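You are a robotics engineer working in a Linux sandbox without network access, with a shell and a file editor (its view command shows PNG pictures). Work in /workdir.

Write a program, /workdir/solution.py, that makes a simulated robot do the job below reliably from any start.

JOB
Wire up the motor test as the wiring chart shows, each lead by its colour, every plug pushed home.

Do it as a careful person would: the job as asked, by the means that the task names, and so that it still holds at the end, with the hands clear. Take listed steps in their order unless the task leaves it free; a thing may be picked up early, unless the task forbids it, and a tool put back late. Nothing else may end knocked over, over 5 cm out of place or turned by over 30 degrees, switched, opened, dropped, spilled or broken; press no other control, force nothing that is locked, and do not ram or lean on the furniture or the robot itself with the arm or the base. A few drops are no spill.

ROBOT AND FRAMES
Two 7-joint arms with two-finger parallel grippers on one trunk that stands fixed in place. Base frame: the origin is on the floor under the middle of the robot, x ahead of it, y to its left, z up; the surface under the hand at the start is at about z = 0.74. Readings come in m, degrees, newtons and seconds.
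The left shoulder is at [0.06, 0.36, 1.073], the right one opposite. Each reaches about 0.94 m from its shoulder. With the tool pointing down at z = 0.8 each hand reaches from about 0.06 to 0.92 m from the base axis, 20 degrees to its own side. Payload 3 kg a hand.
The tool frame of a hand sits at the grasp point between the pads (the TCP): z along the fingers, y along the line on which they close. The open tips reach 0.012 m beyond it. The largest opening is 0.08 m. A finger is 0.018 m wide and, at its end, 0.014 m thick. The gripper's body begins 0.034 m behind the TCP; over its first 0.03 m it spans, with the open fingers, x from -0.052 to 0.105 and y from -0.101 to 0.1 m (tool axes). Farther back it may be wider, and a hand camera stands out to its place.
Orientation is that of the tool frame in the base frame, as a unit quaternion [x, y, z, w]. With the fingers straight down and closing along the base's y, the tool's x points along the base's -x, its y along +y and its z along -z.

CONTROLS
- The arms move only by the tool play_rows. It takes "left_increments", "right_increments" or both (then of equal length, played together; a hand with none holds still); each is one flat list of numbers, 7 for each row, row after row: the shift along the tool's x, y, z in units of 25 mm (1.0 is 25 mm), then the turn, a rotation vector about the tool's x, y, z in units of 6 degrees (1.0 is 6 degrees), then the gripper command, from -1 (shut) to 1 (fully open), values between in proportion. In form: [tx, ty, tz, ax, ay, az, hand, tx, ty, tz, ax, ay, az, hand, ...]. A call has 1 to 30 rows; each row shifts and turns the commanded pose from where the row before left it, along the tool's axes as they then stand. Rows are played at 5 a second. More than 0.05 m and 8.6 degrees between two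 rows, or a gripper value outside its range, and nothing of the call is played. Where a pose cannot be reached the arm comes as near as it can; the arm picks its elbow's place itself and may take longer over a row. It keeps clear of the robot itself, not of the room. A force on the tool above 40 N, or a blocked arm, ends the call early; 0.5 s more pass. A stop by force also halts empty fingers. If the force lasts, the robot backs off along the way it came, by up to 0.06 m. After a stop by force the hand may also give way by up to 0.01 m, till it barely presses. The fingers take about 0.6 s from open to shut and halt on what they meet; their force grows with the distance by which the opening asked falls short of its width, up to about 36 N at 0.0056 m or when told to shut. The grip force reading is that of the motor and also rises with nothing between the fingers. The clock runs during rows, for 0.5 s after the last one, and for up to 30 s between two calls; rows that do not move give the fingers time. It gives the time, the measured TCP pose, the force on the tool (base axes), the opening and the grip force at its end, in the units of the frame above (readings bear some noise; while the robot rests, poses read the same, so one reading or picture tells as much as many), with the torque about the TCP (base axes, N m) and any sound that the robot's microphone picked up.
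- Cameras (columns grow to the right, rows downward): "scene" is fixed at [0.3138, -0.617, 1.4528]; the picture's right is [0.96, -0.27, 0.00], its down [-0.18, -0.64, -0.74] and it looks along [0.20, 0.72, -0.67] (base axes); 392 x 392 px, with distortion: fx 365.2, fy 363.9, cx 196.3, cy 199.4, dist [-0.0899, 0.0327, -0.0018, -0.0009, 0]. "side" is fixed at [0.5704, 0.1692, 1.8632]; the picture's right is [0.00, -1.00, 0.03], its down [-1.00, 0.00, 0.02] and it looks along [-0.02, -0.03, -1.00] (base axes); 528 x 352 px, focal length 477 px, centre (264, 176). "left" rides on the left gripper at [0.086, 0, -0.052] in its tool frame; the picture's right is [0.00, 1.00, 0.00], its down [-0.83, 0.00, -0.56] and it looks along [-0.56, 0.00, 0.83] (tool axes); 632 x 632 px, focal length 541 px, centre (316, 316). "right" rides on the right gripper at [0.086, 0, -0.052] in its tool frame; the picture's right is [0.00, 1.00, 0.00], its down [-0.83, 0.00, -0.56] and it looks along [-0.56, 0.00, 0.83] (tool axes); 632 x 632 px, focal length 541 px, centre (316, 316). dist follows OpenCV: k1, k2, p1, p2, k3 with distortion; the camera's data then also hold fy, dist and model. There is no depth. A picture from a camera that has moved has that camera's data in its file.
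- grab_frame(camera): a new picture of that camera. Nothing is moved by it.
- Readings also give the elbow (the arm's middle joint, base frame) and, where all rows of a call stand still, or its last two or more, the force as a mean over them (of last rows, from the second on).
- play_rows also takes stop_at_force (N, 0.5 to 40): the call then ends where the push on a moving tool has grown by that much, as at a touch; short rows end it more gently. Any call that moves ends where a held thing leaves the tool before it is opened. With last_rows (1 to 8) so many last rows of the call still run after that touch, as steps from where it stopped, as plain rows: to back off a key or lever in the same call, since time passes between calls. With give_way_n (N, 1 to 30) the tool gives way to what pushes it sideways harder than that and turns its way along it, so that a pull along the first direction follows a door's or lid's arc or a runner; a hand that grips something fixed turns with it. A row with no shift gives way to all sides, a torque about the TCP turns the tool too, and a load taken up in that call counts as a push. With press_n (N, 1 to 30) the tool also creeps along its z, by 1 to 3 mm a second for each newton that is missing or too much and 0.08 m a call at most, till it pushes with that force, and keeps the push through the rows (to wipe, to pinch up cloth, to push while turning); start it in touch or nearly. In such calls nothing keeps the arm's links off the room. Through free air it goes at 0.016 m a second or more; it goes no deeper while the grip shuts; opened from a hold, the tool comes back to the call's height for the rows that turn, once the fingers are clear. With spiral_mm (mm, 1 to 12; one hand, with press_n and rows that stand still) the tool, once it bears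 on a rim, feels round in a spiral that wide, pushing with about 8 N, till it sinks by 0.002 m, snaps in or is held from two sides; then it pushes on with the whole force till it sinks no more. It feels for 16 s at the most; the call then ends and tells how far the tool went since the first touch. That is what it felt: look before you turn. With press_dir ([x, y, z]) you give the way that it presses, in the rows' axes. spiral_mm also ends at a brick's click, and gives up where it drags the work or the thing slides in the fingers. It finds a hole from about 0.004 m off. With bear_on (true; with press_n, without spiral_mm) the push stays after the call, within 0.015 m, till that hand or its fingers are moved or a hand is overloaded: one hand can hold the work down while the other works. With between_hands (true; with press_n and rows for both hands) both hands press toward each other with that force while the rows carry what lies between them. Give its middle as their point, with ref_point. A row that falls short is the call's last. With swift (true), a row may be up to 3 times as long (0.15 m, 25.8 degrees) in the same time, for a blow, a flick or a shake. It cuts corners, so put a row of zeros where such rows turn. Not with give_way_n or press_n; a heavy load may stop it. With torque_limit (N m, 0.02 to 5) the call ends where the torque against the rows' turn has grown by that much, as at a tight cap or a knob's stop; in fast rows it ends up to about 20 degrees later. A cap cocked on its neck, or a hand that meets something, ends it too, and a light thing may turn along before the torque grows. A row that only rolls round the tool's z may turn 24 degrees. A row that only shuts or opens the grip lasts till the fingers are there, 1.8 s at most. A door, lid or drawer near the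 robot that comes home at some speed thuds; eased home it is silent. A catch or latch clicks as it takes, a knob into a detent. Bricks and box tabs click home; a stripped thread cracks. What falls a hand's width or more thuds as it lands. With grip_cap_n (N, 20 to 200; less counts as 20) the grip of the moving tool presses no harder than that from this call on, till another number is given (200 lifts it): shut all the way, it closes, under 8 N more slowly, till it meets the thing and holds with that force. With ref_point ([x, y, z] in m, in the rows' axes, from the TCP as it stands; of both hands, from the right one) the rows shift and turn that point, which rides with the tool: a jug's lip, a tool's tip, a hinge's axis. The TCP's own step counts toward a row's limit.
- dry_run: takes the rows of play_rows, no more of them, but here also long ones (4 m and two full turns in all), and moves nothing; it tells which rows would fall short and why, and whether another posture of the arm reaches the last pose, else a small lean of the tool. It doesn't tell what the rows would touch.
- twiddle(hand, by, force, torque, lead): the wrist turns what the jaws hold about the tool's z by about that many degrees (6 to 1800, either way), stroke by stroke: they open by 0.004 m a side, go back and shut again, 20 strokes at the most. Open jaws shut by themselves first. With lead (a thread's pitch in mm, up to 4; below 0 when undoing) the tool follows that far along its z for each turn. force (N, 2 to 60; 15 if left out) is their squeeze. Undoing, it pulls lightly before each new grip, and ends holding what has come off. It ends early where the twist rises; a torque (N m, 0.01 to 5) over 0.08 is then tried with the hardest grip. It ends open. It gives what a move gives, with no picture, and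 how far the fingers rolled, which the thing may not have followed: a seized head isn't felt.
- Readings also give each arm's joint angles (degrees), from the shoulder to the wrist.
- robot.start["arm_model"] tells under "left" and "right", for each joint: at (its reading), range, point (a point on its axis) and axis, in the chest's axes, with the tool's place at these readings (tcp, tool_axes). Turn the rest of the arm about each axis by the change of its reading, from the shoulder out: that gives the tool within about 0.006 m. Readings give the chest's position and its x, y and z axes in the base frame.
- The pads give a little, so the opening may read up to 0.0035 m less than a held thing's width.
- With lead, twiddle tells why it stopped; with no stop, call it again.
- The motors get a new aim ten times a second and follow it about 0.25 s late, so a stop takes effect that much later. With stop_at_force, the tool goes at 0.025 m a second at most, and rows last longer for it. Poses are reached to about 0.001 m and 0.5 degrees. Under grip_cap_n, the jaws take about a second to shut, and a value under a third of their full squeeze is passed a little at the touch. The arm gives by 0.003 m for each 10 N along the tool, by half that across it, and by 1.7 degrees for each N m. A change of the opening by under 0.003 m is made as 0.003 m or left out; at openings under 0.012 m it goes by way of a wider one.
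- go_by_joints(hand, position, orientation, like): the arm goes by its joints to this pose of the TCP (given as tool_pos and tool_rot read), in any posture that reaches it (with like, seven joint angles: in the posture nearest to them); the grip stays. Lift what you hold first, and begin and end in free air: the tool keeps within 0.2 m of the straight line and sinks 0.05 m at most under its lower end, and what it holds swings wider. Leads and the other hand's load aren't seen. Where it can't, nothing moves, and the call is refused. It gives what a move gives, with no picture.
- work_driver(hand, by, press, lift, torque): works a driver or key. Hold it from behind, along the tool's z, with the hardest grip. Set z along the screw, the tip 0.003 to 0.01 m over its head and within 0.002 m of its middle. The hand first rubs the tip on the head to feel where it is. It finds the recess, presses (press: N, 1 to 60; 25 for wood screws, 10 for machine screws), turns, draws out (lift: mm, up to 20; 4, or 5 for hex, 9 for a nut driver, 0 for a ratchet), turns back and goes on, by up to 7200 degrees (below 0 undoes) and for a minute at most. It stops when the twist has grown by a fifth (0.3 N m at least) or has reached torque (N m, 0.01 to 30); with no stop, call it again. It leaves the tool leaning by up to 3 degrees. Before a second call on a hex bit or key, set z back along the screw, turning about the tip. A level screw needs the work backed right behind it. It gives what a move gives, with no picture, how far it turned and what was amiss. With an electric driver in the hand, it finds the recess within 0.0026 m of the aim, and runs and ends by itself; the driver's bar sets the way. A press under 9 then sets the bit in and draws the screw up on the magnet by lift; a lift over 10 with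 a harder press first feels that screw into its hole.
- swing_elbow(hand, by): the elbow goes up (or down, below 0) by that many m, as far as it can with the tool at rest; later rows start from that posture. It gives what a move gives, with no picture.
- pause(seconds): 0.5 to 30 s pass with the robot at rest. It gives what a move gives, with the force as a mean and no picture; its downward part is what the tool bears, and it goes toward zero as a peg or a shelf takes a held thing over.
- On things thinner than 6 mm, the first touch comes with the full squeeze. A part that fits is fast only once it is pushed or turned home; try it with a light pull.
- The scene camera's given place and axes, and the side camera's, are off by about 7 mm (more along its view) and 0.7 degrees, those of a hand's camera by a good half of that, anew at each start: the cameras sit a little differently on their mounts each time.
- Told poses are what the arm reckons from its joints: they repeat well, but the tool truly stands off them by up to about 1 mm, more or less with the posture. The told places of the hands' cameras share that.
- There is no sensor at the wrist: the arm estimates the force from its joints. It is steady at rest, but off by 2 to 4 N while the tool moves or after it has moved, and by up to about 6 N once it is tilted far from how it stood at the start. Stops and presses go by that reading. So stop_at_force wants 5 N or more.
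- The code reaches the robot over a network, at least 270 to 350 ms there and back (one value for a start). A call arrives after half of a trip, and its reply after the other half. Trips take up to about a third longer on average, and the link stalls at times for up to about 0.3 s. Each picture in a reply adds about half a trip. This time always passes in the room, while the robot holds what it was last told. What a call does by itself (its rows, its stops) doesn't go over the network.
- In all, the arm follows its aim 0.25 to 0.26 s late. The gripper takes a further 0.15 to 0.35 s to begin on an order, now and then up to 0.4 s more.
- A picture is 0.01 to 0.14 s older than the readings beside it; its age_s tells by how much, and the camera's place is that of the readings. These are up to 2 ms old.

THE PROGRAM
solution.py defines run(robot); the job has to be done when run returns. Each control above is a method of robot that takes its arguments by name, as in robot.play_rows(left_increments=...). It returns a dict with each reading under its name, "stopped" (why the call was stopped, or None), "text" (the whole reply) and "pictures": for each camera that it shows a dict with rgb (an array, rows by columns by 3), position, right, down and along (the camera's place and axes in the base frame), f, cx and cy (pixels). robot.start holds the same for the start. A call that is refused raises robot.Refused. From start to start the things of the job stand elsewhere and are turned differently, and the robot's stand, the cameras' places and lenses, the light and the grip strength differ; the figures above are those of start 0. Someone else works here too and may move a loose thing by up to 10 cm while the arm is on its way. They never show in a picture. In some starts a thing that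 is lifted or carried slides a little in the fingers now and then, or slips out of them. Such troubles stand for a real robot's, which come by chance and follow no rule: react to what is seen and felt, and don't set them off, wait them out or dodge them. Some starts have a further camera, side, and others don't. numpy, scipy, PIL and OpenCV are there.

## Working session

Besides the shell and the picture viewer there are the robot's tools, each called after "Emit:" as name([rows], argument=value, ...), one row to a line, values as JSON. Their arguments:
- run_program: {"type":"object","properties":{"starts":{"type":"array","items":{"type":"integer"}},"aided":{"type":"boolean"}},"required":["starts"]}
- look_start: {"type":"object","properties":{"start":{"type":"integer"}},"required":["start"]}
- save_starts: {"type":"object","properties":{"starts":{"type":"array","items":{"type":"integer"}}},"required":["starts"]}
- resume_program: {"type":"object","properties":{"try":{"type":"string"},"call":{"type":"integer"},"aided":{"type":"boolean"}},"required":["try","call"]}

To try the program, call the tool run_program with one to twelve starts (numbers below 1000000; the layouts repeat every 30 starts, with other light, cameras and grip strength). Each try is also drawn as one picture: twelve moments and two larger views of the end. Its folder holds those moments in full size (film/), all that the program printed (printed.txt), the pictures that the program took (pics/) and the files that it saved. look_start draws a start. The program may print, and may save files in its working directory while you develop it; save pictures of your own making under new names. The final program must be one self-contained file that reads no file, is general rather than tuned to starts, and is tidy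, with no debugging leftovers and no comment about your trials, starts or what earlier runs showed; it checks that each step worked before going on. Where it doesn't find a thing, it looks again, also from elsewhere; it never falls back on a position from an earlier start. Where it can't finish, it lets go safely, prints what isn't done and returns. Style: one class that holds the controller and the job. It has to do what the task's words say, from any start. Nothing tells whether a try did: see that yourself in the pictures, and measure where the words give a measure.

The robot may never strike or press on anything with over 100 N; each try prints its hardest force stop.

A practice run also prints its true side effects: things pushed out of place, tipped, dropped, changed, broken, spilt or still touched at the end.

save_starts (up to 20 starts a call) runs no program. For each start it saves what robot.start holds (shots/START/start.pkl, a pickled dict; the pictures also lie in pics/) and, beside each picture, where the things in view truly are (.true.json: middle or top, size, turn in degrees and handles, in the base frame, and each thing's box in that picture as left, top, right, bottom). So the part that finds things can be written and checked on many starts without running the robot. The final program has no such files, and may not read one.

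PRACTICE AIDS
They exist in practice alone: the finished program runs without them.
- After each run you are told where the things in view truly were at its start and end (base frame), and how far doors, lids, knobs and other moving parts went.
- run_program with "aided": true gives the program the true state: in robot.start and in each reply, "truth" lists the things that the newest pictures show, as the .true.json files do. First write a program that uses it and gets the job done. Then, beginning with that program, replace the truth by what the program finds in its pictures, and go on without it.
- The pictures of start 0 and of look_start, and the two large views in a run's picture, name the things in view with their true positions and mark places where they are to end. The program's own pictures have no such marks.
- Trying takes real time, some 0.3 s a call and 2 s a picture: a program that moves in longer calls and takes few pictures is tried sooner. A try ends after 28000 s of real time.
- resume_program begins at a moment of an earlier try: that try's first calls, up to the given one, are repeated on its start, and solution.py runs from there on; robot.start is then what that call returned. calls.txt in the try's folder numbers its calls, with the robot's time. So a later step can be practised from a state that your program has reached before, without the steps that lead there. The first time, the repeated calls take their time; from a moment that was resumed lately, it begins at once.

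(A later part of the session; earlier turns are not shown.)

Emit:
run_program(starts=[83,84,85,86,87,88,89,100,103,105,106,108])

```text
start 83: the program ran to its end; ended at 1235 s after 574 calls; force stops 0; side effects: none; picture: runs/042_start83/film.png
truly, at the start (base frame, m): red lead middle [0.751, 0.36, 0.742]; red plug middle [0.618, 0.379, 0.746], turned -90.0 degrees; red plug middle [0.619, 0.339, 0.746], turned -90.0 degrees; yellow lead middle [0.489, -0.222, 0.745]; yellow plug middle [0.353, -0.213, 0.746], turned -69.0 degrees; yellow plug middle [0.367, -0.25, 0.746], turned -69.0 degrees; blue lead middle [0.524, 0.31, 0.742]; blue plug middle [0.392, 0.331, 0.746], turned -90.0 degrees; blue plug middle [0.391, 0.291, 0.746], turned -90.0 degrees; black lead middle [0.514, -0.201, 0.744]; black plug middle [0.404, -0.123, 0.746], turned -107.0 degrees; black plug middle [0.392, -0.161, 0.746], turned -107.0 degrees; green lead middle [0.621, 0.242, 0.743]; green plug middle [0.504, 0.307, 0.746], turned -111.0 degrees; green plug middle [0.489, 0.27, 0.746], turned -111.0 degrees; purple lead middle [0.566, -0.242, 0.742]
truly, at the end (base frame, m): red lead middle [0.616, 0.106, 0.822]; red plug middle [0.63, 0.139, 0.821], turned 101.0 degrees; red plug middle [0.648, 0.052, 0.801], turned -77.0 degrees; yellow lead middle [0.583, -0.089, 0.822]; yellow plug middle [0.647, 0.004, 0.801], turned -98.0 degrees; yellow plug middle [0.625, -0.132, 0.801], turned 83.0 degrees; blue lead middle [0.554, -0.036, 0.807]; blue plug middle [0.543, 0.01, 0.783], turned 168.0 degrees; blue plug middle [0.633, -0.076, 0.801], turned -79.0 degrees; black lead middle [0.548, 0.186, 0.803]; black plug middle [0.64, 0.208, 0.821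], turned -44.0 degrees; black plug middle [0.545, 0.2, 0.783], turned -57.0 degrees; green lead middle [0.446, -0.079, 0.838]; green plug middle [0.476, -0.126, 0.801], turned 167.0 degrees; green plug middle [0.483, 0.011, 0.783], turned -136.0 degrees; purple lead middle [0.477, 0.023, 0.819]
All plugs are home as the chart shows.

start 84: the program ran to its end; ended at 1067 s after 510 calls; force stops 0; side effects: none; picture: runs/042_start84/film.png
truly, at the start (base frame, m): red lead middle [0.521, 0.331, 0.742]; red plug middle [0.392, 0.367, 0.746], turned -97.0 degrees; red plug middle [0.387, 0.327, 0.746], turned -97.0 degrees; yellow lead middle [0.691, -0.345, 0.742]; yellow plug middle [0.57, -0.286, 0.746], turned -107.0 degrees; yellow plug middle [0.559, -0.324, 0.746], turned -107.0 degrees; blue lead middle [0.704, 0.432, 0.742]; blue plug middle [0.596, 0.51, 0.746], turned -117.0 degrees; blue plug middle [0.577, 0.475, 0.746], turned -117.0 degrees; black lead middle [0.479, -0.168, 0.747]; black plug middle [0.348, -0.152, 0.746], turned -93.0 degrees; black plug middle [0.346, -0.193, 0.746], turned -93.0 degrees; green lead middle [0.66, 0.347, 0.743]; green plug middle [0.529, 0.372, 0.746], turned -93.0 degrees; green plug middle [0.527, 0.331, 0.746], turned -94.0 degrees; purple lead middle [0.55, -0.225, 0.742]
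truly, at the end (base frame, m): red lead middle [0.585, 0.102, 0.821]; red plug middle [0.645, 0.084, 0.801], turned -144.0 degrees; red plug middle [0.639, 0.169, 0.821], turned 96.0 degrees; yellow lead middle [0.565, -0.024, 0.817]; yellow plug middle [0.649, 0.036, 0.801], turned 13.0 degrees; yellow plug middle [0.635, -0.085, 0.801], turned 80.0 degrees; blue lead middle [0.525, 0.025, 0.818]; blue plug middle [0.635, -0.029, 0.801], turned 167.0 degrees; blue plug middle [0.543, 0.06, 0.783], turned 173.0 degrees; black lead middle [0.545, 0.247, 0.813]; black plug middle [0.543, 0.25, 0.783], turned 112.0 degrees; black plug middle [0.636, 0.239, 0.821], turned -113.0 degrees; green lead middle [0.404, 0.006, 0.782]; green plug middle [0.483, 0.06, 0.783], turned 116.0 degrees; green plug middle [0.431, -0.072, 0.801], turned -84.0 degrees; purple lead middle [0.432, 0.089, 0.801]
All plugs are home as the chart shows.

start 85: the program ran to its end; ended at 1119 s after 518 calls; force stops 0; side effects: none; picture: runs/042_start85/film.png
truly, at the start (base frame, m): red lead middle [0.622, 0.312, 0.742]; red plug middle [0.489, 0.324, 0.746], turned -87.0 degrees; red plug middle [0.491, 0.284, 0.746], turned -87.0 degrees; yellow lead middle [0.697, -0.377, 0.744]; yellow plug middle [0.582, -0.445, 0.746], turned -52.0 degrees; yellow plug middle [0.606, -0.477, 0.746], turned -49.0 degrees; blue lead middle [0.664, 0.404, 0.742]; blue plug middle [0.528, 0.407, 0.746], turned -73.0 degrees; blue plug middle [0.54, 0.369, 0.746], turned -73.0 degrees; black lead middle [0.617, -0.179, 0.742]; black plug middle [0.492, -0.227, 0.746], turned -60.0 degrees; black plug middle [0.512, -0.262, 0.746], turned -60.0 degrees; green lead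 middle [0.732, 0.246, 0.742]; green plug middle [0.599, 0.265, 0.746], turned -90.0 degrees; green plug middle [0.599, 0.225, 0.746], turned -90.0 degrees; purple lead middle [0.797, -0.333, 0.743]
truly, at the end (base frame, m): red lead middle [0.719, 0.06, 0.82]; red plug middle [0.737, 0.09, 0.821], turned 95.0 degrees; red plug middle [0.737, 0.004, 0.801], turned -33.0 degrees; yellow lead middle [0.661, -0.109, 0.817]; yellow plug middle [0.745, -0.172, 0.801], turned 100.0 degrees; yellow plug middle [0.734, -0.044, 0.801], turned 170.0 degrees; blue lead middle [0.663, -0.127, 0.809]; blue plug middle [0.745, -0.116, 0.801], turned 109.0 degrees; blue plug middle [0.651, -0.043, 0.783], turned -179.0 degrees; black lead middle [0.668, 0.187, 0.812]; black plug middle [0.632, 0.146, 0.783], turned 132.0 degrees; black plug middle [0.732, 0.16, 0.821], turned -78.0 degrees; green lead middle [0.518, -0.143, 0.791]; green plug middle [0.596, -0.2, 0.801], turned -95.0 degrees; green plug middle [0.591, -0.049, 0.783], turned 119.0 degrees; purple lead middle [0.549, -0.027, 0.805]
All plugs are home as the chart shows.

start 86: the program ran to its end; ended at 1924 s after 874 calls; force stops 1, the hardest at 40 N; side effects: mt motor was pushed out of place; picture: runs/042_start86/film.png
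truly, at the start (base frame, m): red lead middle [0.574, 0.334, 0.742]; red plug middle [0.447, 0.291, 0.746], turned -69.0 degrees; red plug middle [0.465, 0.256, 0.746], turned -62.0 degrees; yellow lead middle [0.585, -0.396, 0.742]; yellow plug middle [0.485, -0.306, 0.746], turned -124.0 degrees; yellow plug middle [0.463, -0.339, 0.746], turned -124.0 degrees; blue lead middle [0.629, 0.391, 0.743]; blue plug middle [0.502, 0.435, 0.746], turned -102.0 degrees; blue plug middle [0.496, 0.397, 0.746], turned -94.0 degrees; black lead middle [0.77, -0.251, 0.742]; black plug middle [0.638, -0.227, 0.746], turned -92.0 degrees; black plug middle [0.637, -0.267, 0.746], turned -92.0 degrees; green lead middle [0.684, 0.297, 0.742]; green plug middle [0.551, 0.281, 0.746], turned -75.0 degrees; green plug middle [0.562, 0.242, 0.746], turned -75.0 degrees; purple lead middle [0.648, -0.289, 0.742]
truly, at the end (base frame, m): red lead middle [0.575, 0.325, 0.742]; red plug middle [0.454, 0.27, 0.746], turned -56.0 degrees; red plug middle [0.492, 0.216, 0.746], turned -37.0 degrees; yellow lead middle [0.584, -0.396, 0.742]; yellow plug middle [0.481, -0.31, 0.746], turned -123.0 degrees; yellow plug middle [0.463, -0.338, 0.746], turned -124.0 degrees; blue lead middle [0.629, 0.39, 0.743]; blue plug middle [0.502, 0.435, 0.746], turned -102.0 degrees; blue plug middle [0.495, 0.397, 0.746], turned -96.0 degrees; black lead middle [0.529, -0.197, 0.784]; black plug middle [0.51, -0.314, 0.746], turned -121.0 degrees; black plug middle [0.439, -0.094, 0.783], turned 58.0 degrees; green lead middle [0.52, -0.43, 0.836]; green plug middle [0.574, -0.487, 0.804], turned 177.0 degrees; green plug middle [0.52, -0.277, 0.783], turned 153.0 degrees; purple lead middle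 [0.391, -0.012, 0.777]
Setback: the black plug could not be lifted where it lay.
Setback: the black plug could not be lifted where it lay.
Setback: the pin of the black plug was missed.
Setback: the black plug slipped out of the fingers.
Setback: no green plug could be found and taken.
Setback: no green plug could be found and taken.
Setback: no green plug could be found and taken.
Setback: no green plug could be found and taken.
Setback: no green plug could be found and taken.
Setback: no green plug could be found and taken.
Setback: the purple plug was not taken over.
Setback: the socket voltmeter NEG was not where it had been.
Setback: the socket voltmeter NEG was not where it had been.
Setback: the socket voltmeter NEG was not where it had been.
Not done: no black plug in supply NEG; no red plug in supply POS; no red plug in switch IN; no yellow plug in switch OUT; no yellow plug in ammeter POS; no blue plug in ammeter NEG; no blue plug in stand B; no green plug in voltmeter POS; no purple plug in voltmeter NEG.

start 87: the program ran to its end; ended at 1074 s after 504 calls; force stops 0; side effects: none; picture: runs/042_start87/film.png
truly, at the start (base frame, m): red lead middle [0.66, 0.39, 0.742]; red plug middle [0.537, 0.444, 0.746], turned -105.0 degrees; red plug middle [0.527, 0.405, 0.746], turned -105.0 degrees; yellow lead middle [0.675, -0.166, 0.746]; yellow plug middle [0.545, -0.137, 0.746], turned -92.0 degrees; yellow plug middle [0.544, -0.177, 0.746], turned -92.0 degrees; blue lead middle [0.741, 0.561, 0.742]; blue plug middle [0.607, 0.537, 0.746], turned -62.0 degrees; blue plug middle [0.626, 0.502, 0.746], turned -62.0 degrees; black lead middle [0.768, -0.166, 0.742]; black plug middle [0.657, -0.09, 0.746], turned -115.0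 degrees; black plug middle [0.64, -0.127, 0.746], turned -115.0 degrees; green lead middle [0.686, 0.323, 0.742]; green plug middle [0.555, 0.353, 0.746], turned -94.0 degrees; green plug middle [0.552, 0.312, 0.746], turned -94.0 degrees; purple lead middle [0.797, -0.263, 0.742]
truly, at the end (base frame, m): red lead middle [0.745, 0.151, 0.803]; red plug middle [0.792, 0.138, 0.801], turned -1.0 degrees; red plug middle [0.785, 0.228, 0.821], turned 99.0 degrees; yellow lead middle [0.707, 0.066, 0.813]; yellow plug middle [0.795, 0.09, 0.801], turned -56.0 degrees; yellow plug middle [0.77, -0.04, 0.801], turned 89.0 degrees; blue lead middle [0.673, 0.021, 0.811]; blue plug middle [0.775, 0.015, 0.801], turned 62.0 degrees; blue plug middle [0.688, 0.115, 0.783], turned 171.0 degrees; black lead middle [0.657, 0.298, 0.822]; black plug middle [0.783, 0.298, 0.821], turned 87.0 degrees; black plug middle [0.693, 0.305, 0.783], turned 108.0 degrees; green lead middle [0.547, 0.033, 0.785]; green plug middle [0.594, -0.014, 0.801], turned 169.0 degrees; green plug middle [0.628, 0.117, 0.783], turned -126.0 degrees; purple lead middle [0.603, 0.167, 0.799]
All plugs are home as the chart shows.

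start 88: the program ran to its end; ended at 1265 s after 604 calls; force stops 0; side effects: none; picture: runs/042_start88/film.png
truly, at the start (base frame, m): red lead middle [0.586, 0.288, 0.744]; red plug middle [0.476, 0.363, 0.746], turned -115.0 degrees; red plug middle [0.457, 0.328, 0.746], turned -117.0 degrees; yellow lead middle [0.783, -0.449, 0.742]; yellow plug middle [0.673, -0.371, 0.746], turned -117.0 degrees; yellow plug middle [0.655, -0.407, 0.746], turned -117.0 degrees; blue lead middle [0.781, 0.402, 0.742]; blue plug middle [0.66, 0.46, 0.746], turned -107.0 degrees; blue plug middle [0.649, 0.421, 0.746], turned -107.0 degrees; black lead middle [0.604, -0.212, 0.743]; black plug middle [0.471, -0.19, 0.746], turned -92.0 degrees; black plug middle [0.471, -0.231, 0.746], turned -91.0 degrees; green lead middle [0.556, 0.274, 0.742]; green plug middle [0.434, 0.218, 0.746], turned -60.0 degrees; green plug middle [0.456, 0.184, 0.746], turned -57.0 degrees; purple lead middle [0.645, -0.277, 0.742]
truly, at the end (base frame, m): red lead middle [0.672, 0.13, 0.81]; red plug middle [0.693, 0.125, 0.821], turned 94.0 degrees; red plug middle [0.706, 0.049, 0.801], turned -177.0 degrees; yellow lead middle [0.691, -0.1, 0.807]; yellow plug middle [0.696, -0.128, 0.801], turned 92.0 degrees; yellow plug middle [0.707, 0.001, 0.801], turned -152.0 degrees; blue lead middle [0.629, -0.107, 0.799]; blue plug middle [0.699, -0.072, 0.801], turned -170.0 degrees; blue plug middle [0.596, 0.01, 0.783], turned 176.0 degrees; black lead middle [0.585, 0.187, 0.817]; black plug middle [0.688, 0.195, 0.821], turned 121.0 degrees; black plug middle [0.594, 0.2, 0.783], turned 107.0 degrees; green lead middle [0.5, -0.068, 0.828]; green plug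 middle [0.497, -0.117, 0.801], turned 12.0 degrees; green plug middle [0.536, 0.009, 0.783], turned -131.0 degrees; purple lead middle [0.512, 0.039, 0.827]
Setback: the purple plug could not be lifted where it lay.
All plugs are home as the chart shows.

start 89: the program ran to its end; ended at 1753 s after 791 calls; force stops 1, the hardest at 40 N; side effects: none; picture: runs/042_start89/film.png
truly, at the start (base frame, m): red lead middle [0.652, 0.17, 0.746]; red plug middle [0.53, 0.146, 0.746], turned -89.0 degrees; red plug middle [0.531, 0.105, 0.746], turned -89.0 degrees; yellow lead middle [0.783, -0.456, 0.742]; yellow plug middle [0.652, -0.483, 0.746], turned -70.0 degrees; yellow plug middle [0.666, -0.521, 0.746], turned -70.0 degrees; blue lead middle [0.83, 0.369, 0.742]; blue plug middle [0.694, 0.356, 0.746], turned -66.0 degrees; blue plug middle [0.71, 0.319, 0.746], turned -66.0 degrees; black lead middle [0.64, -0.295, 0.742]; black plug middle [0.505, -0.314, 0.746], turned -60.0 degrees; black plug middle [0.525, -0.35, 0.746], turned -60.0 degrees; green lead middle [0.734, 0.134, 0.742]; green plug middle [0.613, 0.193, 0.746], turned -108.0 degrees; green plug middle [0.601, 0.155, 0.746], turned -108.0 degrees; purple lead middle [0.736, -0.381, 0.742]
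truly, at the end (base frame, m): red lead middle [0.721, -0.035, 0.824]; red plug middle [0.78, 0.0, 0.821], turned -97.0 degrees; red plug middle [0.815, -0.058, 0.801], turned -35.0 degrees; yellow lead middle [0.737, -0.15, 0.825]; yellow plug middle [0.805, -0.233, 0.801], turned 99.0 degrees; yellow plug middle [0.813, -0.106, 0.801], turned 96.0 degrees; blue lead middle [0.713, -0.05, 0.817]; blue plug middle [0.805, -0.177, 0.801], turned 46.0 degrees; blue plug middle [0.618, 0.056, 0.783], turned -177.0 degrees; black lead middle [0.652, -0.012, 0.798]; black plug middle [0.754, 0.065, 0.821], turned -37.0 degrees; black plug middle [0.633, -0.134, 0.783], turned 3.0 degrees; green lead middle [0.668, 0.066, 0.76]; green plug middle [0.637, 0.063, 0.778], turned -32.0 degrees; green plug middle [0.567, 0.138, 0.746], turned 45.0 degrees; purple lead middle [0.635, -0.155, 0.804]
Setback: an arm did not get where it was sent.
Setback: the green plug slipped out of the fingers.
Setback: the green plug could not be lifted where it lay.
Setback: the green plug slipped out of the fingers.
Setback: the green plug could not be lifted where it lay.
Setback: the green plug slipped out of the fingers.
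Setback: the green plug could not be lifted where it lay.
Setback: the green plug slipped out of the fingers.
Setback: the green plug slipped out of the fingers.
Setback: the green plug slipped out of the fingers.
Setback: the green plug slipped out of the fingers.
Setback: the green plug slipped out of the fingers.
Not done: no green plug in stand D; no green plug in voltmeter POS.

start 100: the program ran to its end; ended at 1099 s after 517 calls; force stops 0; side effects: none; picture: runs/042_start100/film.png
truly, at the start (base frame, m): red lead middle [0.73, 0.308, 0.742]; red plug middle [0.599, 0.334, 0.746], turned -93.0 degrees; red plug middle [0.597, 0.294, 0.746], turned -93.0 degrees; yellow lead middle [0.829, -0.447, 0.742]; yellow plug middle [0.7, -0.407, 0.746], turned -99.0 degrees; yellow plug middle [0.694, -0.446, 0.746], turned -99.0 degrees; blue lead middle [0.647, 0.399, 0.742]; blue plug middle [0.513, 0.394, 0.746], turned -80.0 degrees; blue plug middle [0.521, 0.355, 0.746], turned -80.0 degrees; black lead middle [0.575, -0.232, 0.742]; black plug middle [0.474, -0.144, 0.746], turned -100.0 degrees; black plug middle [0.468, -0.183, 0.746], turned -100.0 degrees; green lead middle [0.832, 0.294, 0.743]; green plug middle [0.703, 0.259, 0.746], turned -67.0 degrees; green plug middle [0.718, 0.222, 0.746], turned -66.0 degrees; purple lead middle [0.734, -0.374, 0.742]
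truly, at the end (base frame, m): red lead middle [0.74, 0.065, 0.823]; red plug middle [0.745, -0.006, 0.801], turned 7.0 degrees; red plug middle [0.721, 0.082, 0.821], turned 104.0 degrees; yellow lead middle [0.67, -0.12, 0.82]; yellow plug middle [0.752, -0.186, 0.801], turned 94.0 degrees; yellow plug middle [0.745, -0.054, 0.801], turned 120.0 degrees; blue lead middle [0.679, -0.161, 0.801]; blue plug middle [0.633, -0.059, 0.783], turned 170.0 degrees; blue plug middle [0.751, -0.13, 0.801], turned -106.0 degrees; black lead middle [0.653, 0.202, 0.79]; black plug middle [0.628, 0.131, 0.783], turned 1.0 degrees; green lead middle [0.496, -0.113, 0.786]; green plug middle [0.573, -0.061, 0.783], turned 102.0 degrees; green plug middle [0.55, -0.187, 0.801], turned -96.0 degrees; purple lead middle [0.532, -0.033, 0.802]; purple plug middle [0.568, 0.129, 0.783], turned -126.0 degrees
All plugs are home as the chart shows.

start 103: the program ran to its end; ended at 1187 s after 560 calls; force stops 0; side effects: none; picture: runs/042_start103/film.png
truly, at the start (base frame, m): red lead middle [0.592, 0.308, 0.742]; red plug middle [0.457, 0.322, 0.746], turned -82.0 degrees; red plug middle [0.463, 0.281, 0.746], turned -82.0 degrees; yellow lead middle [0.768, -0.493, 0.742]; yellow plug middle [0.675, -0.396, 0.746], turned -128.0 degrees; yellow plug middle [0.651, -0.427, 0.746], turned -128.0 degrees; blue lead middle [0.652, 0.389, 0.742]; blue plug middle [0.518, 0.374, 0.746], turned -75.0 degrees; blue plug middle [0.529, 0.335, 0.746], turned -75.0 degrees; black lead middle [0.601, -0.2, 0.77]; black plug middle [0.496, -0.212, 0.746], turned -86.0 degrees; black plug middle [0.499, -0.252, 0.746], turned -86.0 degrees; green lead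 middle [0.609, 0.185, 0.742]; green plug middle [0.502, 0.193, 0.746], turned -125.0 degrees; green plug middle [0.479, 0.16, 0.746], turned -125.0 degrees; purple lead middle [0.673, -0.293, 0.742]
truly, at the end (base frame, m): red lead middle [0.662, 0.058, 0.832]; red plug middle [0.748, -0.006, 0.801], turned 30.0 degrees; red plug middle [0.729, 0.082, 0.821], turned 93.0 degrees; yellow lead middle [0.679, -0.087, 0.82]; yellow plug middle [0.733, -0.18, 0.801], turned 92.0 degrees; yellow plug middle [0.757, -0.053, 0.801], turned 100.0 degrees; blue lead middle [0.637, -0.161, 0.812]; blue plug middle [0.737, -0.124, 0.801], turned -155.0 degrees; blue plug middle [0.627, -0.048, 0.783], turned 167.0 degrees; black lead middle [0.635, 0.146, 0.8]; black plug middle [0.631, 0.142, 0.783], turned 58.0 degrees; black plug middle [0.725, 0.152, 0.821], turned -152.0 degrees; green lead middle [0.517, -0.099, 0.792]; green plug middle [0.567, -0.047, 0.783], turned -43.0 degrees; green plug middle [0.566, -0.193, 0.801], turned -74.0 degrees; purple lead middle [0.526, 0.006, 0.81]
All plugs are home as the chart shows.

start 105: the program ran to its end; ended at 1077 s after 519 calls; force stops 0; side effects: none; picture: runs/042_start105/film.png
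truly, at the start (base frame, m): red lead middle [0.65, 0.215, 0.742]; red plug middle [0.525, 0.245, 0.746], turned -105.0 degrees; red plug middle [0.514, 0.206, 0.746], turned -105.0 degrees; yellow lead middle [0.647, -0.447, 0.744]; yellow plug middle [0.52, -0.489, 0.746], turned -63.0 degrees; yellow plug middle [0.537, -0.524, 0.746], turned -62.0 degrees; blue lead middle [0.661, 0.382, 0.742]; blue plug middle [0.525, 0.388, 0.746], turned -66.0 degrees; blue plug middle [0.541, 0.351, 0.746], turned -66.0 degrees; black lead middle [0.595, -0.386, 0.742]; black plug middle [0.489, -0.303, 0.746], turned -119.0 degrees; black plug middle [0.47, -0.338, 0.746], turned -119.0 degrees; green lead middle [0.738, 0.159, 0.742]; green plug middle [0.607, 0.186, 0.746], turned -93.0 degrees; green plug middle [0.605, 0.146, 0.746], turned -93.0 degrees; purple lead middle [0.735, -0.428, 0.744]
truly, at the end (base frame, m): red lead middle [0.659, -0.05, 0.815]; red plug middle [0.745, -0.056, 0.801], turned 47.0 degrees; red plug middle [0.729, 0.022, 0.821], turned 97.0 degrees; yellow lead middle [0.693, -0.198, 0.824]; yellow plug middle [0.743, -0.242, 0.801], turned -86.0 degrees; yellow plug middle [0.745, -0.104, 0.801], turned 59.0 degrees; blue lead middle [0.621, -0.174, 0.817]; blue plug middle [0.734, -0.187, 0.801], turned 76.0 degrees; blue plug middle [0.642, -0.105, 0.783], turned 170.0 degrees; black lead middle [0.655, 0.149, 0.802]; black plug middle [0.731, 0.092, 0.821], turned -79.0 degrees; black plug middle [0.649, 0.085, 0.783], turned 21.0 degrees; green lead middle [0.523, -0.196, 0.804]; green plug middle [0.582, -0.103, 0.783], turned -171.0 degrees; green plug middle [0.565, -0.244, 0.801], turned 174.0 degrees; purple lead middle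 [0.535, -0.028, 0.79]
All plugs are home as the chart shows.

start 106: the program ran to its end; ended at 1205 s after 572 calls; force stops 0; side effects: none; picture: runs/042_start106/film.png
truly, at the start (base frame, m): red lead middle [0.506, 0.246, 0.742]; red plug middle [0.373, 0.237, 0.746], turned -78.0 degrees; red plug middle [0.381, 0.198, 0.746], turned -78.0 degrees; yellow lead middle [0.561, -0.414, 0.742]; yellow plug middle [0.433, -0.455, 0.746], turned -63.0 degrees; yellow plug middle [0.451, -0.491, 0.746], turned -63.0 degrees; blue lead middle [0.696, 0.274, 0.742]; blue plug middle [0.588, 0.354, 0.746], turned -118.0 degrees; blue plug middle [0.57, 0.318, 0.746], turned -118.0 degrees; black lead middle [0.527, -0.298, 0.743]; black plug middle [0.39, -0.293, 0.746], turned -71.0 degrees; black plug middle [0.403, -0.332, 0.746], turned -72.0 degrees; green lead middle [0.676, 0.156, 0.742]; green plug middle [0.56, 0.21, 0.746], turned -119.0 degrees; green plug middle [0.54, 0.175, 0.746], turned -119.0 degrees; purple lead middle [0.609, -0.326, 0.742]
truly, at the end (base frame, m): red lead middle [0.622, -0.011, 0.822]; red plug middle [0.638, 0.025, 0.821], turned 80.0 degrees; red plug middle [0.645, -0.056, 0.801], turned -66.0 degrees; yellow lead middle [0.565, -0.151, 0.816]; yellow plug middle [0.63, -0.227, 0.801], turned 85.0 degrees; yellow plug middle [0.645, -0.104, 0.801], turned 111.0 degrees; blue lead middle [0.53, -0.141, 0.802]; blue plug middle [0.638, -0.172, 0.801], turned 153.0 degrees; blue plug middle [0.542, -0.085, 0.783], turned 164.0 degrees; black lead middle [0.524, 0.128, 0.805]; black plug middle [0.642, 0.095, 0.821], turned 65.0 degrees; black plug middle [0.541, 0.105, 0.783], turned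 91.0 degrees; green lead middle [0.424, -0.117, 0.8]; green plug middle [0.481, -0.085, 0.783], turned -171.0 degrees; green plug middle [0.42, -0.225, 0.801], turned -108.0 degrees; purple lead middle [0.419, -0.057, 0.798]
Setback: the red plug could not be lifted where it lay.
All plugs are home as the chart shows.

start 108: the program ran to its end; ended at 1159 s after 540 calls; force stops 0; side effects: none; picture: runs/042_start108/film.png
truly, at the start (base frame, m): red lead middle [0.551, 0.368, 0.742]; red plug middle [0.43, 0.311, 0.746], turned -56.0 degrees; red plug middle [0.452, 0.278, 0.746], turned -56.0 degrees; yellow lead middle [0.609, -0.359, 0.742]; yellow plug middle [0.472, -0.358, 0.746], turned -68.0 degrees; yellow plug middle [0.487, -0.395, 0.746], turned -68.0 degrees; blue lead middle [0.593, 0.464, 0.742]; blue plug middle [0.456, 0.459, 0.746], turned -69.0 degrees; blue plug middle [0.471, 0.421, 0.746], turned -69.0 degrees; black lead middle [0.569, -0.288, 0.742]; black plug middle [0.453, -0.22, 0.746], turned -112.0 degrees; black plug middle [0.438, -0.257, 0.746], turned -112.0 degrees; green lead middle [0.571, 0.159, 0.742]; green plug middle [0.449, 0.216, 0.746], turned -106.0 degrees; green plug middle [0.438, 0.177, 0.746], turned -106.0 degrees; purple lead middle [0.698, -0.298, 0.743]
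truly, at the end (base frame, m): red lead middle [0.609, 0.082, 0.834]; red plug middle [0.695, 0.044, 0.801], turned 47.0 degrees; red plug middle [0.684, 0.12, 0.821], turned 102.0 degrees; yellow lead middle [0.625, -0.04, 0.824]; yellow plug middle [0.671, -0.134, 0.801], turned 92.0 degrees; yellow plug middle [0.695, -0.004, 0.801], turned -100.0 degrees; blue lead middle [0.585, -0.018, 0.807]; blue plug middle [0.579, 0.0, 0.783], turned 166.0 degrees; blue plug middle [0.67, -0.078, 0.801], turned -79.0 degrees; black lead middle [0.596, 0.221, 0.799]; black plug middle [0.682, 0.19, 0.821], turned 67.0 degrees; black plug middle [0.596, 0.189, 0.783], turned 115.0 degrees; green lead middle [0.442, -0.056, 0.784]; green plug middle [0.519, 0.006, 0.783], turned 51.0 degrees; green plug middle [0.476, -0.137, 0.801], turned 79.0 degrees; purple lead middle [0.478, 0.033, 0.798]
Setback: the green plug could not be lifted where it lay.
All plugs are home as the chart shows.
```

```bash
cd /workdir/runs; grep -v "   move\|   fingers\| peck\|calibrate\|dots" 042_start86/log.txt | cut -c1-190 | head -90
```

```text
 12   15 box supply [(([0.731, 0.122]), 7, (0.77)), (([0.67 , 0.089]), 33, (-0.02)), (([0.685, 0.13 ]), -3, (-0.03))]
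 12   15 box switch [(([ 0.762, -0.019]), 5, (1.26)), (([0.774, 0.024]), -36, (0.83)), (([ 0.685, -0.199]), 18, (0.44))]
 12   15 box ammeter [(([ 0.731, -0.152]), 1, (1.17)), (([ 0.56 , -0.143]), 1, (0.85)), (([0.831, 0.014]), -36, (0.63))]
 12   15 box voltmeter [(([ 0.56 , -0.143]), 1, (1.17)), (([ 0.559, -0.112]), -21, (0.62)), (([ 0.559, -0.175]), 30, (0.6))]
 12   15 box stand [(([0.609, 0.061]), -2, (0.91)), (([0.599, 0.097]), 3, (0.44)), (([0.555, 0.066]), -3, (0.49))]
 13   37    swing right [ 0.42 -0.48  1.1 ] [90.  0.  0.] [ -17  -31   -2  145   -1   66 -108] None
 15   41 chart 0.007933299642754433 ['bla', 'red', 'red', 'yel', 'blu', 'yel'] [('bla', (0.064)), ('pur', (0.106)), ('gre', (0.106)), ('blu', (0.064)), ('pur', (0.11)), ('gre', (0.109))]
 15   41 {'black': ['supply NEG', 'stand A'], 'red': ['supply POS', 'switch IN'], 'yellow': ['switch OUT', 'ammeter POS'], 'blue': ['ammeter NEG', 'stand B'], 'green': ['stand D', 'voltmeter
 15   41 seated {}
 15   41 ===== green ['stand D', 'voltmeter POS']
 17   55 grasp green left [0.5661 0.2438 0.755 ] [16.  0.  0.]  [0.5661 0.2438 0.755 ] cost 1.8 score 0.85 [0.5661 0.2438 0.7458] -164 TRUE []
 23   69 spot [0.38  0.1   0.746] cost 0.0 room 0.115 apart 0.097 anchor 0.235 cramped 0.000
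 26   74 held score 4.10 sides 0.75 face 1.00 front [13.9  0.8  9. ] slant 88.4 TRUE []
 31   85 held score 0.00 sides 1.00 face 1.00 front [-0.9  0.9 21.7] slant 0.0 TRUE []
 35   94 insert stand D left yaw -165.0
 36  100    swing left [ 0.5738 -0.0318  0.9687] [-165.    0.   -0.] [  31   23    7  103   -4   55 -126] None
 38  102 held score 4.06 sides 0.75 face 1.00 front [-2.5 -0.6 24. ] slant 0.1 TRUE []
 38  102 ring [-2.1 -0.4  0. ] 0.26
 40  105 held score 3.43 sides 0.75 face 1.00 front [-2.8 -0.6 23.9] slant 1.1 TRUE []
 40  105    crossing 0.00
 40  105 ring [0.1 0.  0. ] 0.32
 47  117 press 26 True [ 0.5728 -0.0331  0.7581] F [ 1.1  0.  26.9] w 0.0112
 48  119 rise 0.00  None
 48  119 home stand D True [ 0.4  0.1 14.5] tip_error 2.4
 50  123 ===== green ['voltmeter POS']
 51  126    swing left [0.42 0.48 1.1 ] [-90.   0.   0.] [ -17  -31   -2  145   -1   66 -108] None
 52  130    swing right [0.3582 0.1    1.0511] [ 0.  0. 15.] [ 38   6  16 112  11  71  49] None
 55  138    swing right [ 0.42 -0.48  1.1 ] [90.  0.  0.] [ -17  -31   -2  145   -1   66 -108] None
 57  141 grasp green left [0.4313 0.1979 0.755 ] [-59.   0.   0.]  [0.4313 0.1979 0.755 ] cost 1.3 score 0.90 [0.4313 0.1979 0.7458] 121 TRUE []
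 63  155    swing left [0.4462 0.1727 0.9707] [35.  0.  0.] [ 18 -12   8 148   3  44  59] None
 65  158 held score 3.99 sides 0.50 face 1.00 front [12.9 -0.2  9.8] slant 88.5 TRUE []
 70  168 held score 0.00 sides 1.00 face 1.00 front [ 0.2  0.9 22. ] slant 0.1 TRUE []
 74  177 insert voltmeter POS left yaw -180.0
 75  183    swing left [ 0.5724 -0.0329  1.073 ] [-180.    0.    0.] [  33   17    5   95   -2   68 -141] None
 76  185    swing left [ 0.5588 -0.1701  0.9687] [-180.    0.   -0.] [  45   38    2   78   -2   64 -132] None
 78  188 held score 3.45 sides 0.61 face 1.00 front [-1.  -0.8 22.2] slant 0.7 TRUE []
 78  188 ring [-2.3 -1.1  0. ] 0.34
 80  191 held score 3.57 sides 0.67 face 1.00 front [-2.  -0.6 22.9] slant 0.3 TRUE []
 80  191    crossing 0.00
 80  191 ring [ 0.4 -0.2  0. ] 0.39
 85  200 press 26 True [ 0.5595 -0.1724  0.7776] F [ 0.5  3.1 25.9] w 0.0112
 86  202 rise 0.00  None
 86  202 home voltmeter POS True [ 0.8 -0.  13.6] tip_error 2.1
 88  206 ===== purple ['stand C', 'voltmeter NEG']
 89  210    swing left [0.42 0.48 1.1 ] [-90.   0.   0.] [ -17  -31   -2  145   -1   66 -108] None
 90  213    swing right [ 0.5379 -0.2619  0.97  ] [19.  0.  0.] [  7  -2   4 138   0  45  -7] None
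 92  215 grasp purple right [ 0.5382 -0.262   0.7551] [19.  0.  0.]  [ 0.5382 -0.262   0.7551] cost 2.7 score 0.89 [ 0.5382 -0.262   0.7459] -173 TRUE []
 98  229 spot [0.42  0.08  0.746] cost 0.0 room 0.133 apart 0.138 anchor 0.239 cramped 0.000
101  236 held score 3.25 sides 0.58 face 0.93 front [10.7  0.3 10.4] slant 88.6 TRUE []
106  247 held score 0.00 sides 0.88 face 1.00 front [ 0.5 -0.8 23.3] slant 0.1 TRUE []
111  258 insert voltmeter NEG right yaw 180.0
112  264    swing right [ 0.5548 -0.1155  0.9668] [180.   0.   0.] [  24    8    3  125   -1   47 -153] None
114  266 held score 3.72 sides 0.58 face 1.00 front [ 0.   0.4 20.5] slant 0.7 TRUE []
114  266 ring [ 0.3 -0.6  0. ] 0.40
116  269 held score 3.96 sides 0.87 face 1.00 front [-0.2  0.8 21.3] slant 0.8 TRUE []
116  269    crossing 0.00
116  269 ring [ 0.  -0.1  0. ] 0.25
120  277 press 26 True [ 0.5575 -0.117   0.7747] F [ 2.3 -0.3 22.7] w 0.0112
121  279 rise 0.00  None
121  279 home voltmeter NEG True [ 0.8  0.2 15.5] tip_error 2.8
123  283 ===== purple ['stand C']
124  285    swing right [ 0.42 -0.48  1.1 ] [90.  0.  0.] [ -17  -31   -2  145   -1   66 -108] None
125  290    swing left [0.3982 0.08   1.0511] [ 0.  0. 15.] [ 51 -11 -14 132   7  71  34] None
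128  295    swing left [0.4094 0.0431 0.97  ] [-85.   0.   0.] [ 48  -5  -6 141  -1  44 -43] None
130  297 grasp purple left [0.4057 0.0401 0.7551] [-85.   0.   0.]  [0.4057 0.0401 0.7551] cost 2.0 score 0.80 [0.4057 0.0401 0.7459] 95 TRUE []
136  313    swing left [0.4061 0.0388 0.9701] [35.  0.  0.] [ 40  -4   3 140   0  44  77] None
138  316 held score 4.05 sides 0.58 face 1.00 front [14.3  0.1  8.8] slant 89.7 TRUE []
143  326 held score 0.00 sides 1.00 face 1.00 front [-0.6 -0.3 21.3] slant -0.0 TRUE []
147  335 insert stand C left yaw -193.311654008488
148  341    swing left [ 0.5571 -0.1167  1.091 ] [-193.    0.    0.] [  38   25    7   80   -3   74 -148] None
149  344    swing left [0.5797 0.1568 0.9681] [-193.    0.    0.] [  19    9    2  123    0   48 -172] None
151  345 held score 3.84 sides 0.79 face 1.00 front [-2.7 -0.2 22.2] slant -1.0 TRUE []
151  345 ring [1.4 0.3 0. ] 0.34
153  348 held score 3.82 sides 0.75 face 1.00 front [-3.  -0.4 22.5] slant -0.0 TRUE []
153  348    crossing 0.00
153  348 ring [0.4 0.2 0. ] 0.32
158  358 press 26 True [0.5829 0.1573 0.7596] F [-2.   2.7 28.5] w 0.0112
159  359 rise 0.00  None
159  359 home stand C True [ 0.3  0.  13.7] tip_error 1.9
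161  364 ===== black ['supply NEG', 'stand A']
162  367    swing left [0.42 0.48 1.1 ] [-90.   0.   0.] [ -16  -31   -2  145   -1   66 -108] None
163  371    swing right [ 0.6397 -0.2678  0.97  ] [-3.  0.  0.] [ 10  13  -2 117   1  50  12] None
165  372 grasp black right [ 0.6447 -0.2668  0.7549] [-3.  6.  0.]  [ 0.6447 -0.2668  0.7549] cost 8.9 score 0.86 [ 0.6407 -0.2656  0.7458] 177 TRUE []
171  387 spot [0.42  0.06  0.746] cost 0.0 room 0.134 apart 0.193 anchor 0.241 cramped 0.000
174  394 held score 3.63 sides 0.31 face 0.93 front [17.6  0.1  8.9] slant 90.2 TRUE []
179  406 held score 0.00 sides 0.80 face 0.16 front [-1.6 -0.4 20.7] slant -4.3 TRUE []
183  415 insert stand A right yaw 115.0
184  420    swing right [0.6408 0.156  0.9668] [115.   0.   4.] [ 41  53   3  52  -7  77 -70] None
186  421 held score 3.59 sides 0.28 face 1.00 front [-2.3  0.5 22. ] slant -5.1 TRUE []
186  421 ring [ 0.7 -0.5  0. ] 0.27
```

View /workdir/runs/042_start86/film.png

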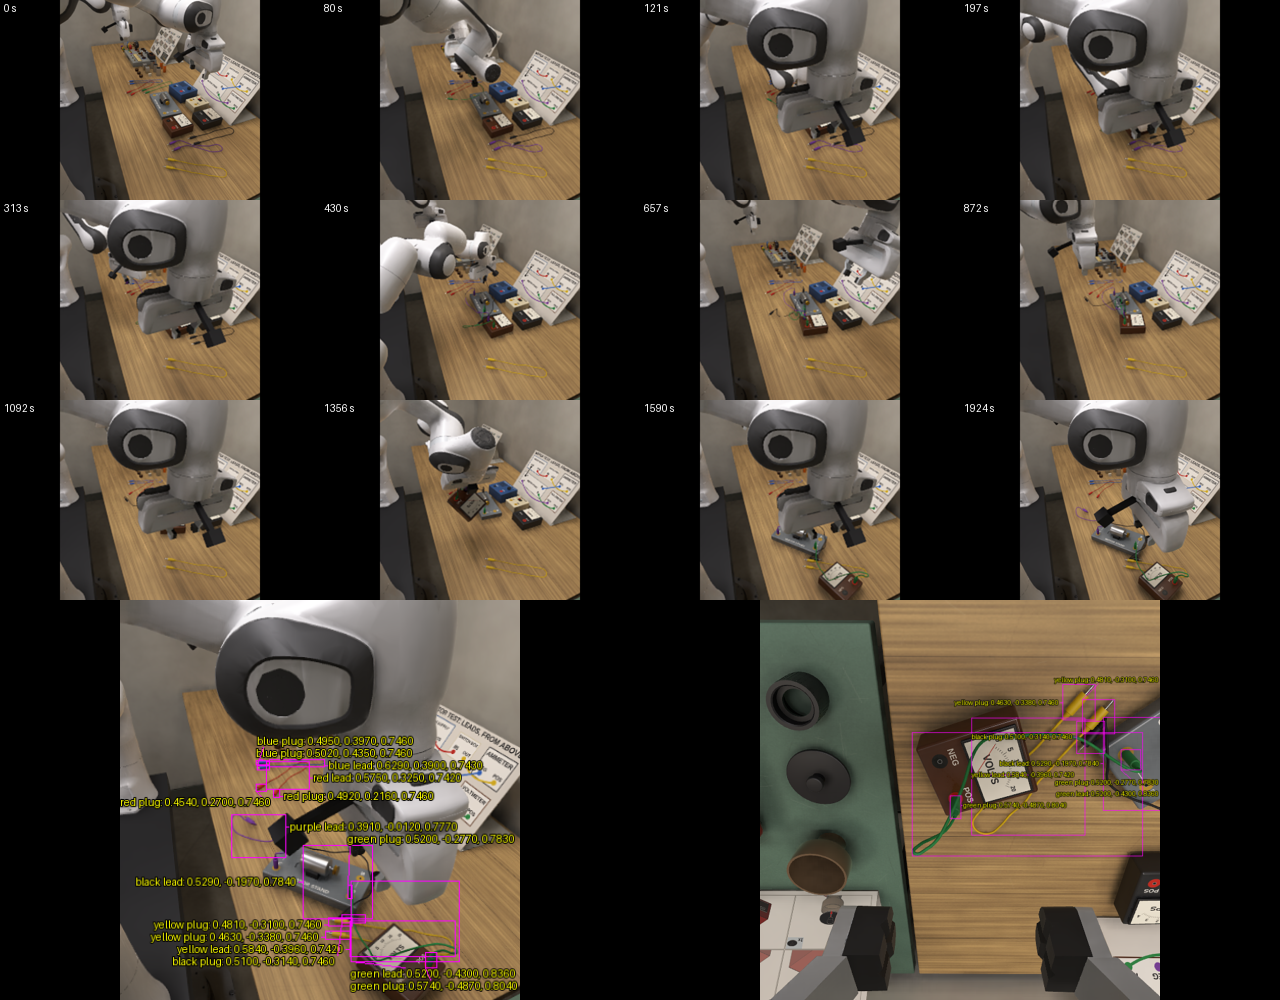

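```bash
cd /workdir/runs && grep -v "   fingers\| peck\|calibrate\|dots\|swing" 042_start86/log.txt | awk '$1>=186 && $1<=330' | cut -c1-200 | grep -v "   move" ; grep "   move\|fingers" 042_start86/log.txt | awk '$1>=196 && $1<=250' | cut -c1-170 | head -70
```

```text
186  421 held score 3.59 sides 0.28 face 1.00 front [-2.3  0.5 22. ] slant -5.1 TRUE []
186  421 ring [ 0.7 -0.5  0. ] 0.27
186  421    ridge black 0.97 0.76 0.0073
186  421 cable black offset 7.3 0.97 0.76
186  421 sweep [ 1. -0. -0.] 0.014 0.016103103453336876
190  429 held score 3.54 sides 0.26 face 1.00 front [-2.3  0.3 22.2] slant -4.8 TRUE []
190  429 ring [ 0.1 -0.3  0. ] 0.30
190  429    ridge black 0.51 0.39 0.009
190  429 cable black offset 9.0 0.51 0.39
190  429 sweep [ 1. -0. -0.] 0.02 0.01314324728057304
192  435 STOP stopped in row 9 (right hand): the force on the tool changed by as much as was asked; the commanded pose now lies on the row's line, as far along as the tool got
194  437 held score 3.66 sides 0.30 face 1.00 front [-2.2  0.1 21.8] slant -3.9 TRUE []
194  437 ring [-0.1  0.3  0. ] 0.28
194  437    ridge black 0.91 0.76 0.0082
194  437 cable black offset 8.2 0.91 0.76
194  437 sweep [ 1. -0. -0.] 0.026 0.007307049578420613
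196  443 STOP stopped in row 10 (right hand): the force on the tool changed by as much as was asked; the commanded pose now lies on the row's line, as far along as the tool got
198  446 held score 3.63 sides 0.30 face 1.00 front [-2.6  0.2 21.9] slant -5.1 TRUE []
198  446 ring [ 0.4 -0.1  0. ] 0.27
198  446    ridge black 0.91 0.73 0.0073
198  446 cable black offset 7.3 0.91 0.73
200  449 held score 3.03 sides 0.26 face 0.93 front [-2.7  0.2 23.4] slant -4.9 TRUE []
200  449 ring [0.5 0.2 0. ] 0.31
205  458 press 26 True [0.6434 0.1542 0.7563] F [-3.5 -1.7 25.5] w 0.0112
206  460 rise 0.00  None
206  460 home stand A True [ 0.3  0.3 15.8] tip_error 3.6
208  464 ===== black ['supply NEG']
231  522 grasp black right [ 0.478  -0.0368  0.7561] [196.   0.  20.] SHOVE [ 0.5161 -0.1658  0.7561] cost 41.8 score 0.35 [ 0.5166 -0.1192  0.746 ] 126 TRUE []
235  534 SETBACK the black plug could not be lifted where it lay 
236  536 ===== black ['supply NEG']
243  557 grasp black right [ 0.5177 -0.0905  0.7561] [181.   0.  20.] SHOVE [ 0.52   -0.1799  0.7561] cost 39.0 score 0.66 [ 0.5329 -0.1502  0.746 ] 163 TRUE []
247  567 SETBACK the black plug could not be lifted where it lay 
248  569 ===== black ['supply NEG']
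255  584 grasp black left [ 0.5126 -0.1373  0.7553] [-9.  0.  0.]  [ 0.5126 -0.1373  0.7553] cost 4.3 score 0.63 [ 0.5126 -0.1373  0.7461] -177 TRUE []
262  598 held score 2.74 sides 0.13 face 1.00 front [11.7 -0.3 11.1] slant 47.4 TRUE []
264  601 held score 4.25 sides 0.23 face 1.00 front [12.4  0.  10.4] slant 46.1 TRUE []
270  611 held score 4.23 sides 0.29 face 1.00 front [12.8 -0.  10.6] slant 44.0 TRUE []
276  621 held score 4.20 sides 0.23 face 0.93 front [12.8  0.1 10.1] slant 43.9 TRUE []
280  629 SETBACK the pin of the black plug was missed 
280  629 spot [0.42  0.06  0.746] cost 0.0 room 0.135 apart 0.193 anchor 0.242 cramped 0.000
306  680 box ammeter [(([ 0.731, -0.152]), 1, (1.18)), (([ 0.705, -0.17 ]), 69, (0.68)), (([ 0.739, -0.121]), -23, (0.45))]
306  680 box voltmeter [(([ 0.539, -0.121]), -11, (1.18)), (([ 0.55 , -0.091]), -35, (0.7)), (([ 0.536, -0.154]), 21, (0.56))]
306  680 seated {'stand D': 0.97, 'voltmeter POS': 0.96, 'voltmeter NEG': 0.96, 'stand C': 0.96, 'stand A': 0.99}
306  680 ===== black ['supply NEG']
309  708 grasp black left [0.4113 0.0659 0.755 ] [40.  0.  0.]  [0.4113 0.0659 0.755 ] cost 1.1 score 0.97 [0.4113 0.0659 0.7458] -140 TRUE []
317  725 held score 4.19 sides 0.30 face 1.00 front [14.2  0.2  9.2] slant 89.6 TRUE []
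322  735 held score 0.00 sides 0.58 face 0.00 front [-0.1 -0.2 22. ] slant -0.2 TRUE []
326  744 insert supply NEG left yaw -178.9461495395924
330  754 held score 2.85 sides 0.19 face 0.79 front [ 2.4 -0.8 21.2] slant 16.5 TRUE []
330  754 ring [-3.5 -1.5  0. ] 0.41
196  443    move right [0.6683 0.1551 0.8065] [115.   0.   4.] err [-23.5  -0.1  -0.2] F [ 0.5  0.9 -1.7] w 0.0112 q [ 41  65   2  54  -6  63 -70]
197  446    move right [0.6423 0.1551 0.871 ] [115.   0.   4.] err [-0.3  0.1 -0.9] F [-0.1 -0.8 -1.9] w 0.0112 q [ 41  58   3  58  -7  65 -70]
199  449    move right [0.6428 0.1551 0.82  ] [115.   0.   5.] err [0.2 0.2 1.1] F [-0.8  0.4 -0.5] w 0.0112 q [ 41  63   2  56  -8  62 -69]
201  451    move right [0.6433 0.1552 0.8106] [115.   0.   5.] err [-0.4  0.3 -1.1] F [-0.8  1.2 -1.4] w 0.0112 q [ 41  64   2  55  -8  63 -69]
207  462    fingers right 0.024 0.024 0.0
208  464    move right [0.6429 0.1552 0.99  ] [115.  -0.   5.] err [ 0.3 -1.  -3.6] F [-1.  -0.1 -2.8] w 0.0244 q [ 41  54   4  48  -8  80 -70]
211  474    move left [0.3982 0.06   1.0511] [ 0.  0. 15.] err [-0.4 -0.1 -0.1] F [-0.3 -0.5  1.1] w 0.0444 q [ 49  -8 -10 130   8  71  35]
213  477    move left [0.3882 0.22   1.0511] [ 0.  0. 15.] err [-1.2  0.  -0.4] F [ 1.2 -1.1 -0.4] w 0.0444 q [ 41 -26 -19 144  -2  73  25]
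215  482    move left [ 0.3882 -0.12    1.0511] [ 0.  0. 15.] err [ 3.4  1.3 -0.1] F [1.3 0.7 1.9] w 0.0444 q [ 53  12  -2 104  12  74  47]
217  486    move left [0.6382 0.05   1.0511] [ 0.  0. 15.] err [-0.6 -2.1 -1. ] F [0.5 1.6 1.3] w 0.0444 q [ 36  30 -13  78  12  87  22]
219  490    move left [0.5982 0.42   1.0511] [ 0.  0. 15.] err [ 1.4 -0.1  0.4] F [-0.9  1.1  1.5] w 0.0444 q [ 17  10 -25 108   2  78  -8]
222  496    move left [0.3382 0.5    1.0511] [ 0.  0. 15.] err [-0.4  0.2  0.6] F [-1.   0.3  2. ] w 0.0444 q [-24 -33   0 152  -6  75 -21]
226  505    move right [ 0.5982 -0.32    1.0511] [ 0.  0. 15.] err [ 0.8 -0.4  1. ] F [-2.3 -0.8 -1.5] w 0.0444 q [ -1   8   5 108   1  78   4]
228  509    move right [ 0.3382 -0.4     1.0511] [ 0.  0. 15.] err [0.2 1.1 0. ] F [ 0.1 -0.2 -2.4] w 0.0444 q [ -2 -38  -5 155  -4  79  -4]
231  522    move right [ 0.5161 -0.1658  0.8561] [196.   0.   0.] err [-0.2 -0.4  0.3] F [-0.7  0.1  0.1] w 0.0 q [  23   13    0  138    1   28 -174]
232  523    move right [ 0.5161 -0.1658  0.7911] [196.   0.  20.] err [ 0.7 -0.5 -0.3] F [-1.2  1.2  1. ] w 0.0 q [  33   25  -10  147   -6  -11 -166]
233  526    move right [ 0.5161 -0.1658  0.7561] [196.   0.  20.] err [-0.1  0.4  0.4] F [-0.1  0.3  0.1] w 0.0 q [  32   32   -9  145   -7  -16 -164]
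234  532    move right [ 0.478  -0.0368  0.7561] [196.   0.  20.] err [-0.6  0.8  0.4] F [-0.9  0.9 -1.3] w 0.0 q [  57   35  -16  138    4  -10 -155]
235  534    fingers right 0.012 0.012 0.0
236  536    move right [ 0.4775 -0.0359  0.95  ] [196.  -0.  20.] err [0.  0.5 0.3] F [ 0.  -0.4 -1.2] w 0.024 q [  88    3  -50  143  -18   17 -142]
239  545    move left [0.3982 0.06   1.0511] [ 0.  0. 15.] err [ 0.2 -0.  -0.5] F [-0.6 -0.4  0.8] w 0.0444 q [ 47  -8  -9 130   8  71  35]
243  557    move right [ 0.52   -0.1799  0.8561] [181.   0.   0.] err [ 1.3 -0.7  0.5] F [-1.3 -0.7 -0.8] w 0.0 q [  20   13    1  139    0   28 -160]
244  559    move right [ 0.52   -0.1799  0.7911] [181.   0.  20.] err [0.3 0.2 0.2] F [0.7 1.5 0.2] w 0.0 q [  46   27  -25  146  -20  -10 -137]
245  561    move right [ 0.52   -0.1799  0.7561] [181.   0.  20.] err [-0.2  0.4 -0.4] F [-0.9  1.1  0.8] w 0.0 q [  46   34  -24  144  -19  -14 -136]
246  566    move right [ 0.5177 -0.0905  0.7561] [181.   0.  20.] err [-0.  -0.5  0.2] F [ 0.  -1.  -0.6] w 0.0 q [  55   36  -23  137  -15   -7 -129]
247  567    fingers right 0.012 0.012 0.0
248  569    move right [ 0.5176 -0.0911  0.95  ] [181.  -0.  20.] err [ 1.1 -0.2 -0.2] F [-1.4  2.2 -0.2] w 0.024 q [  64    3  -34  141  -23   20 -130]
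249  570    move right [ 0.5187 -0.0913  0.97  ] [181.  -0.  20.] err [-0.1 -0.5 -0.1] F [ 0.   0.3 -0.4] w 0.024 q [  64    0  -34  140  -24   24 -130]
```

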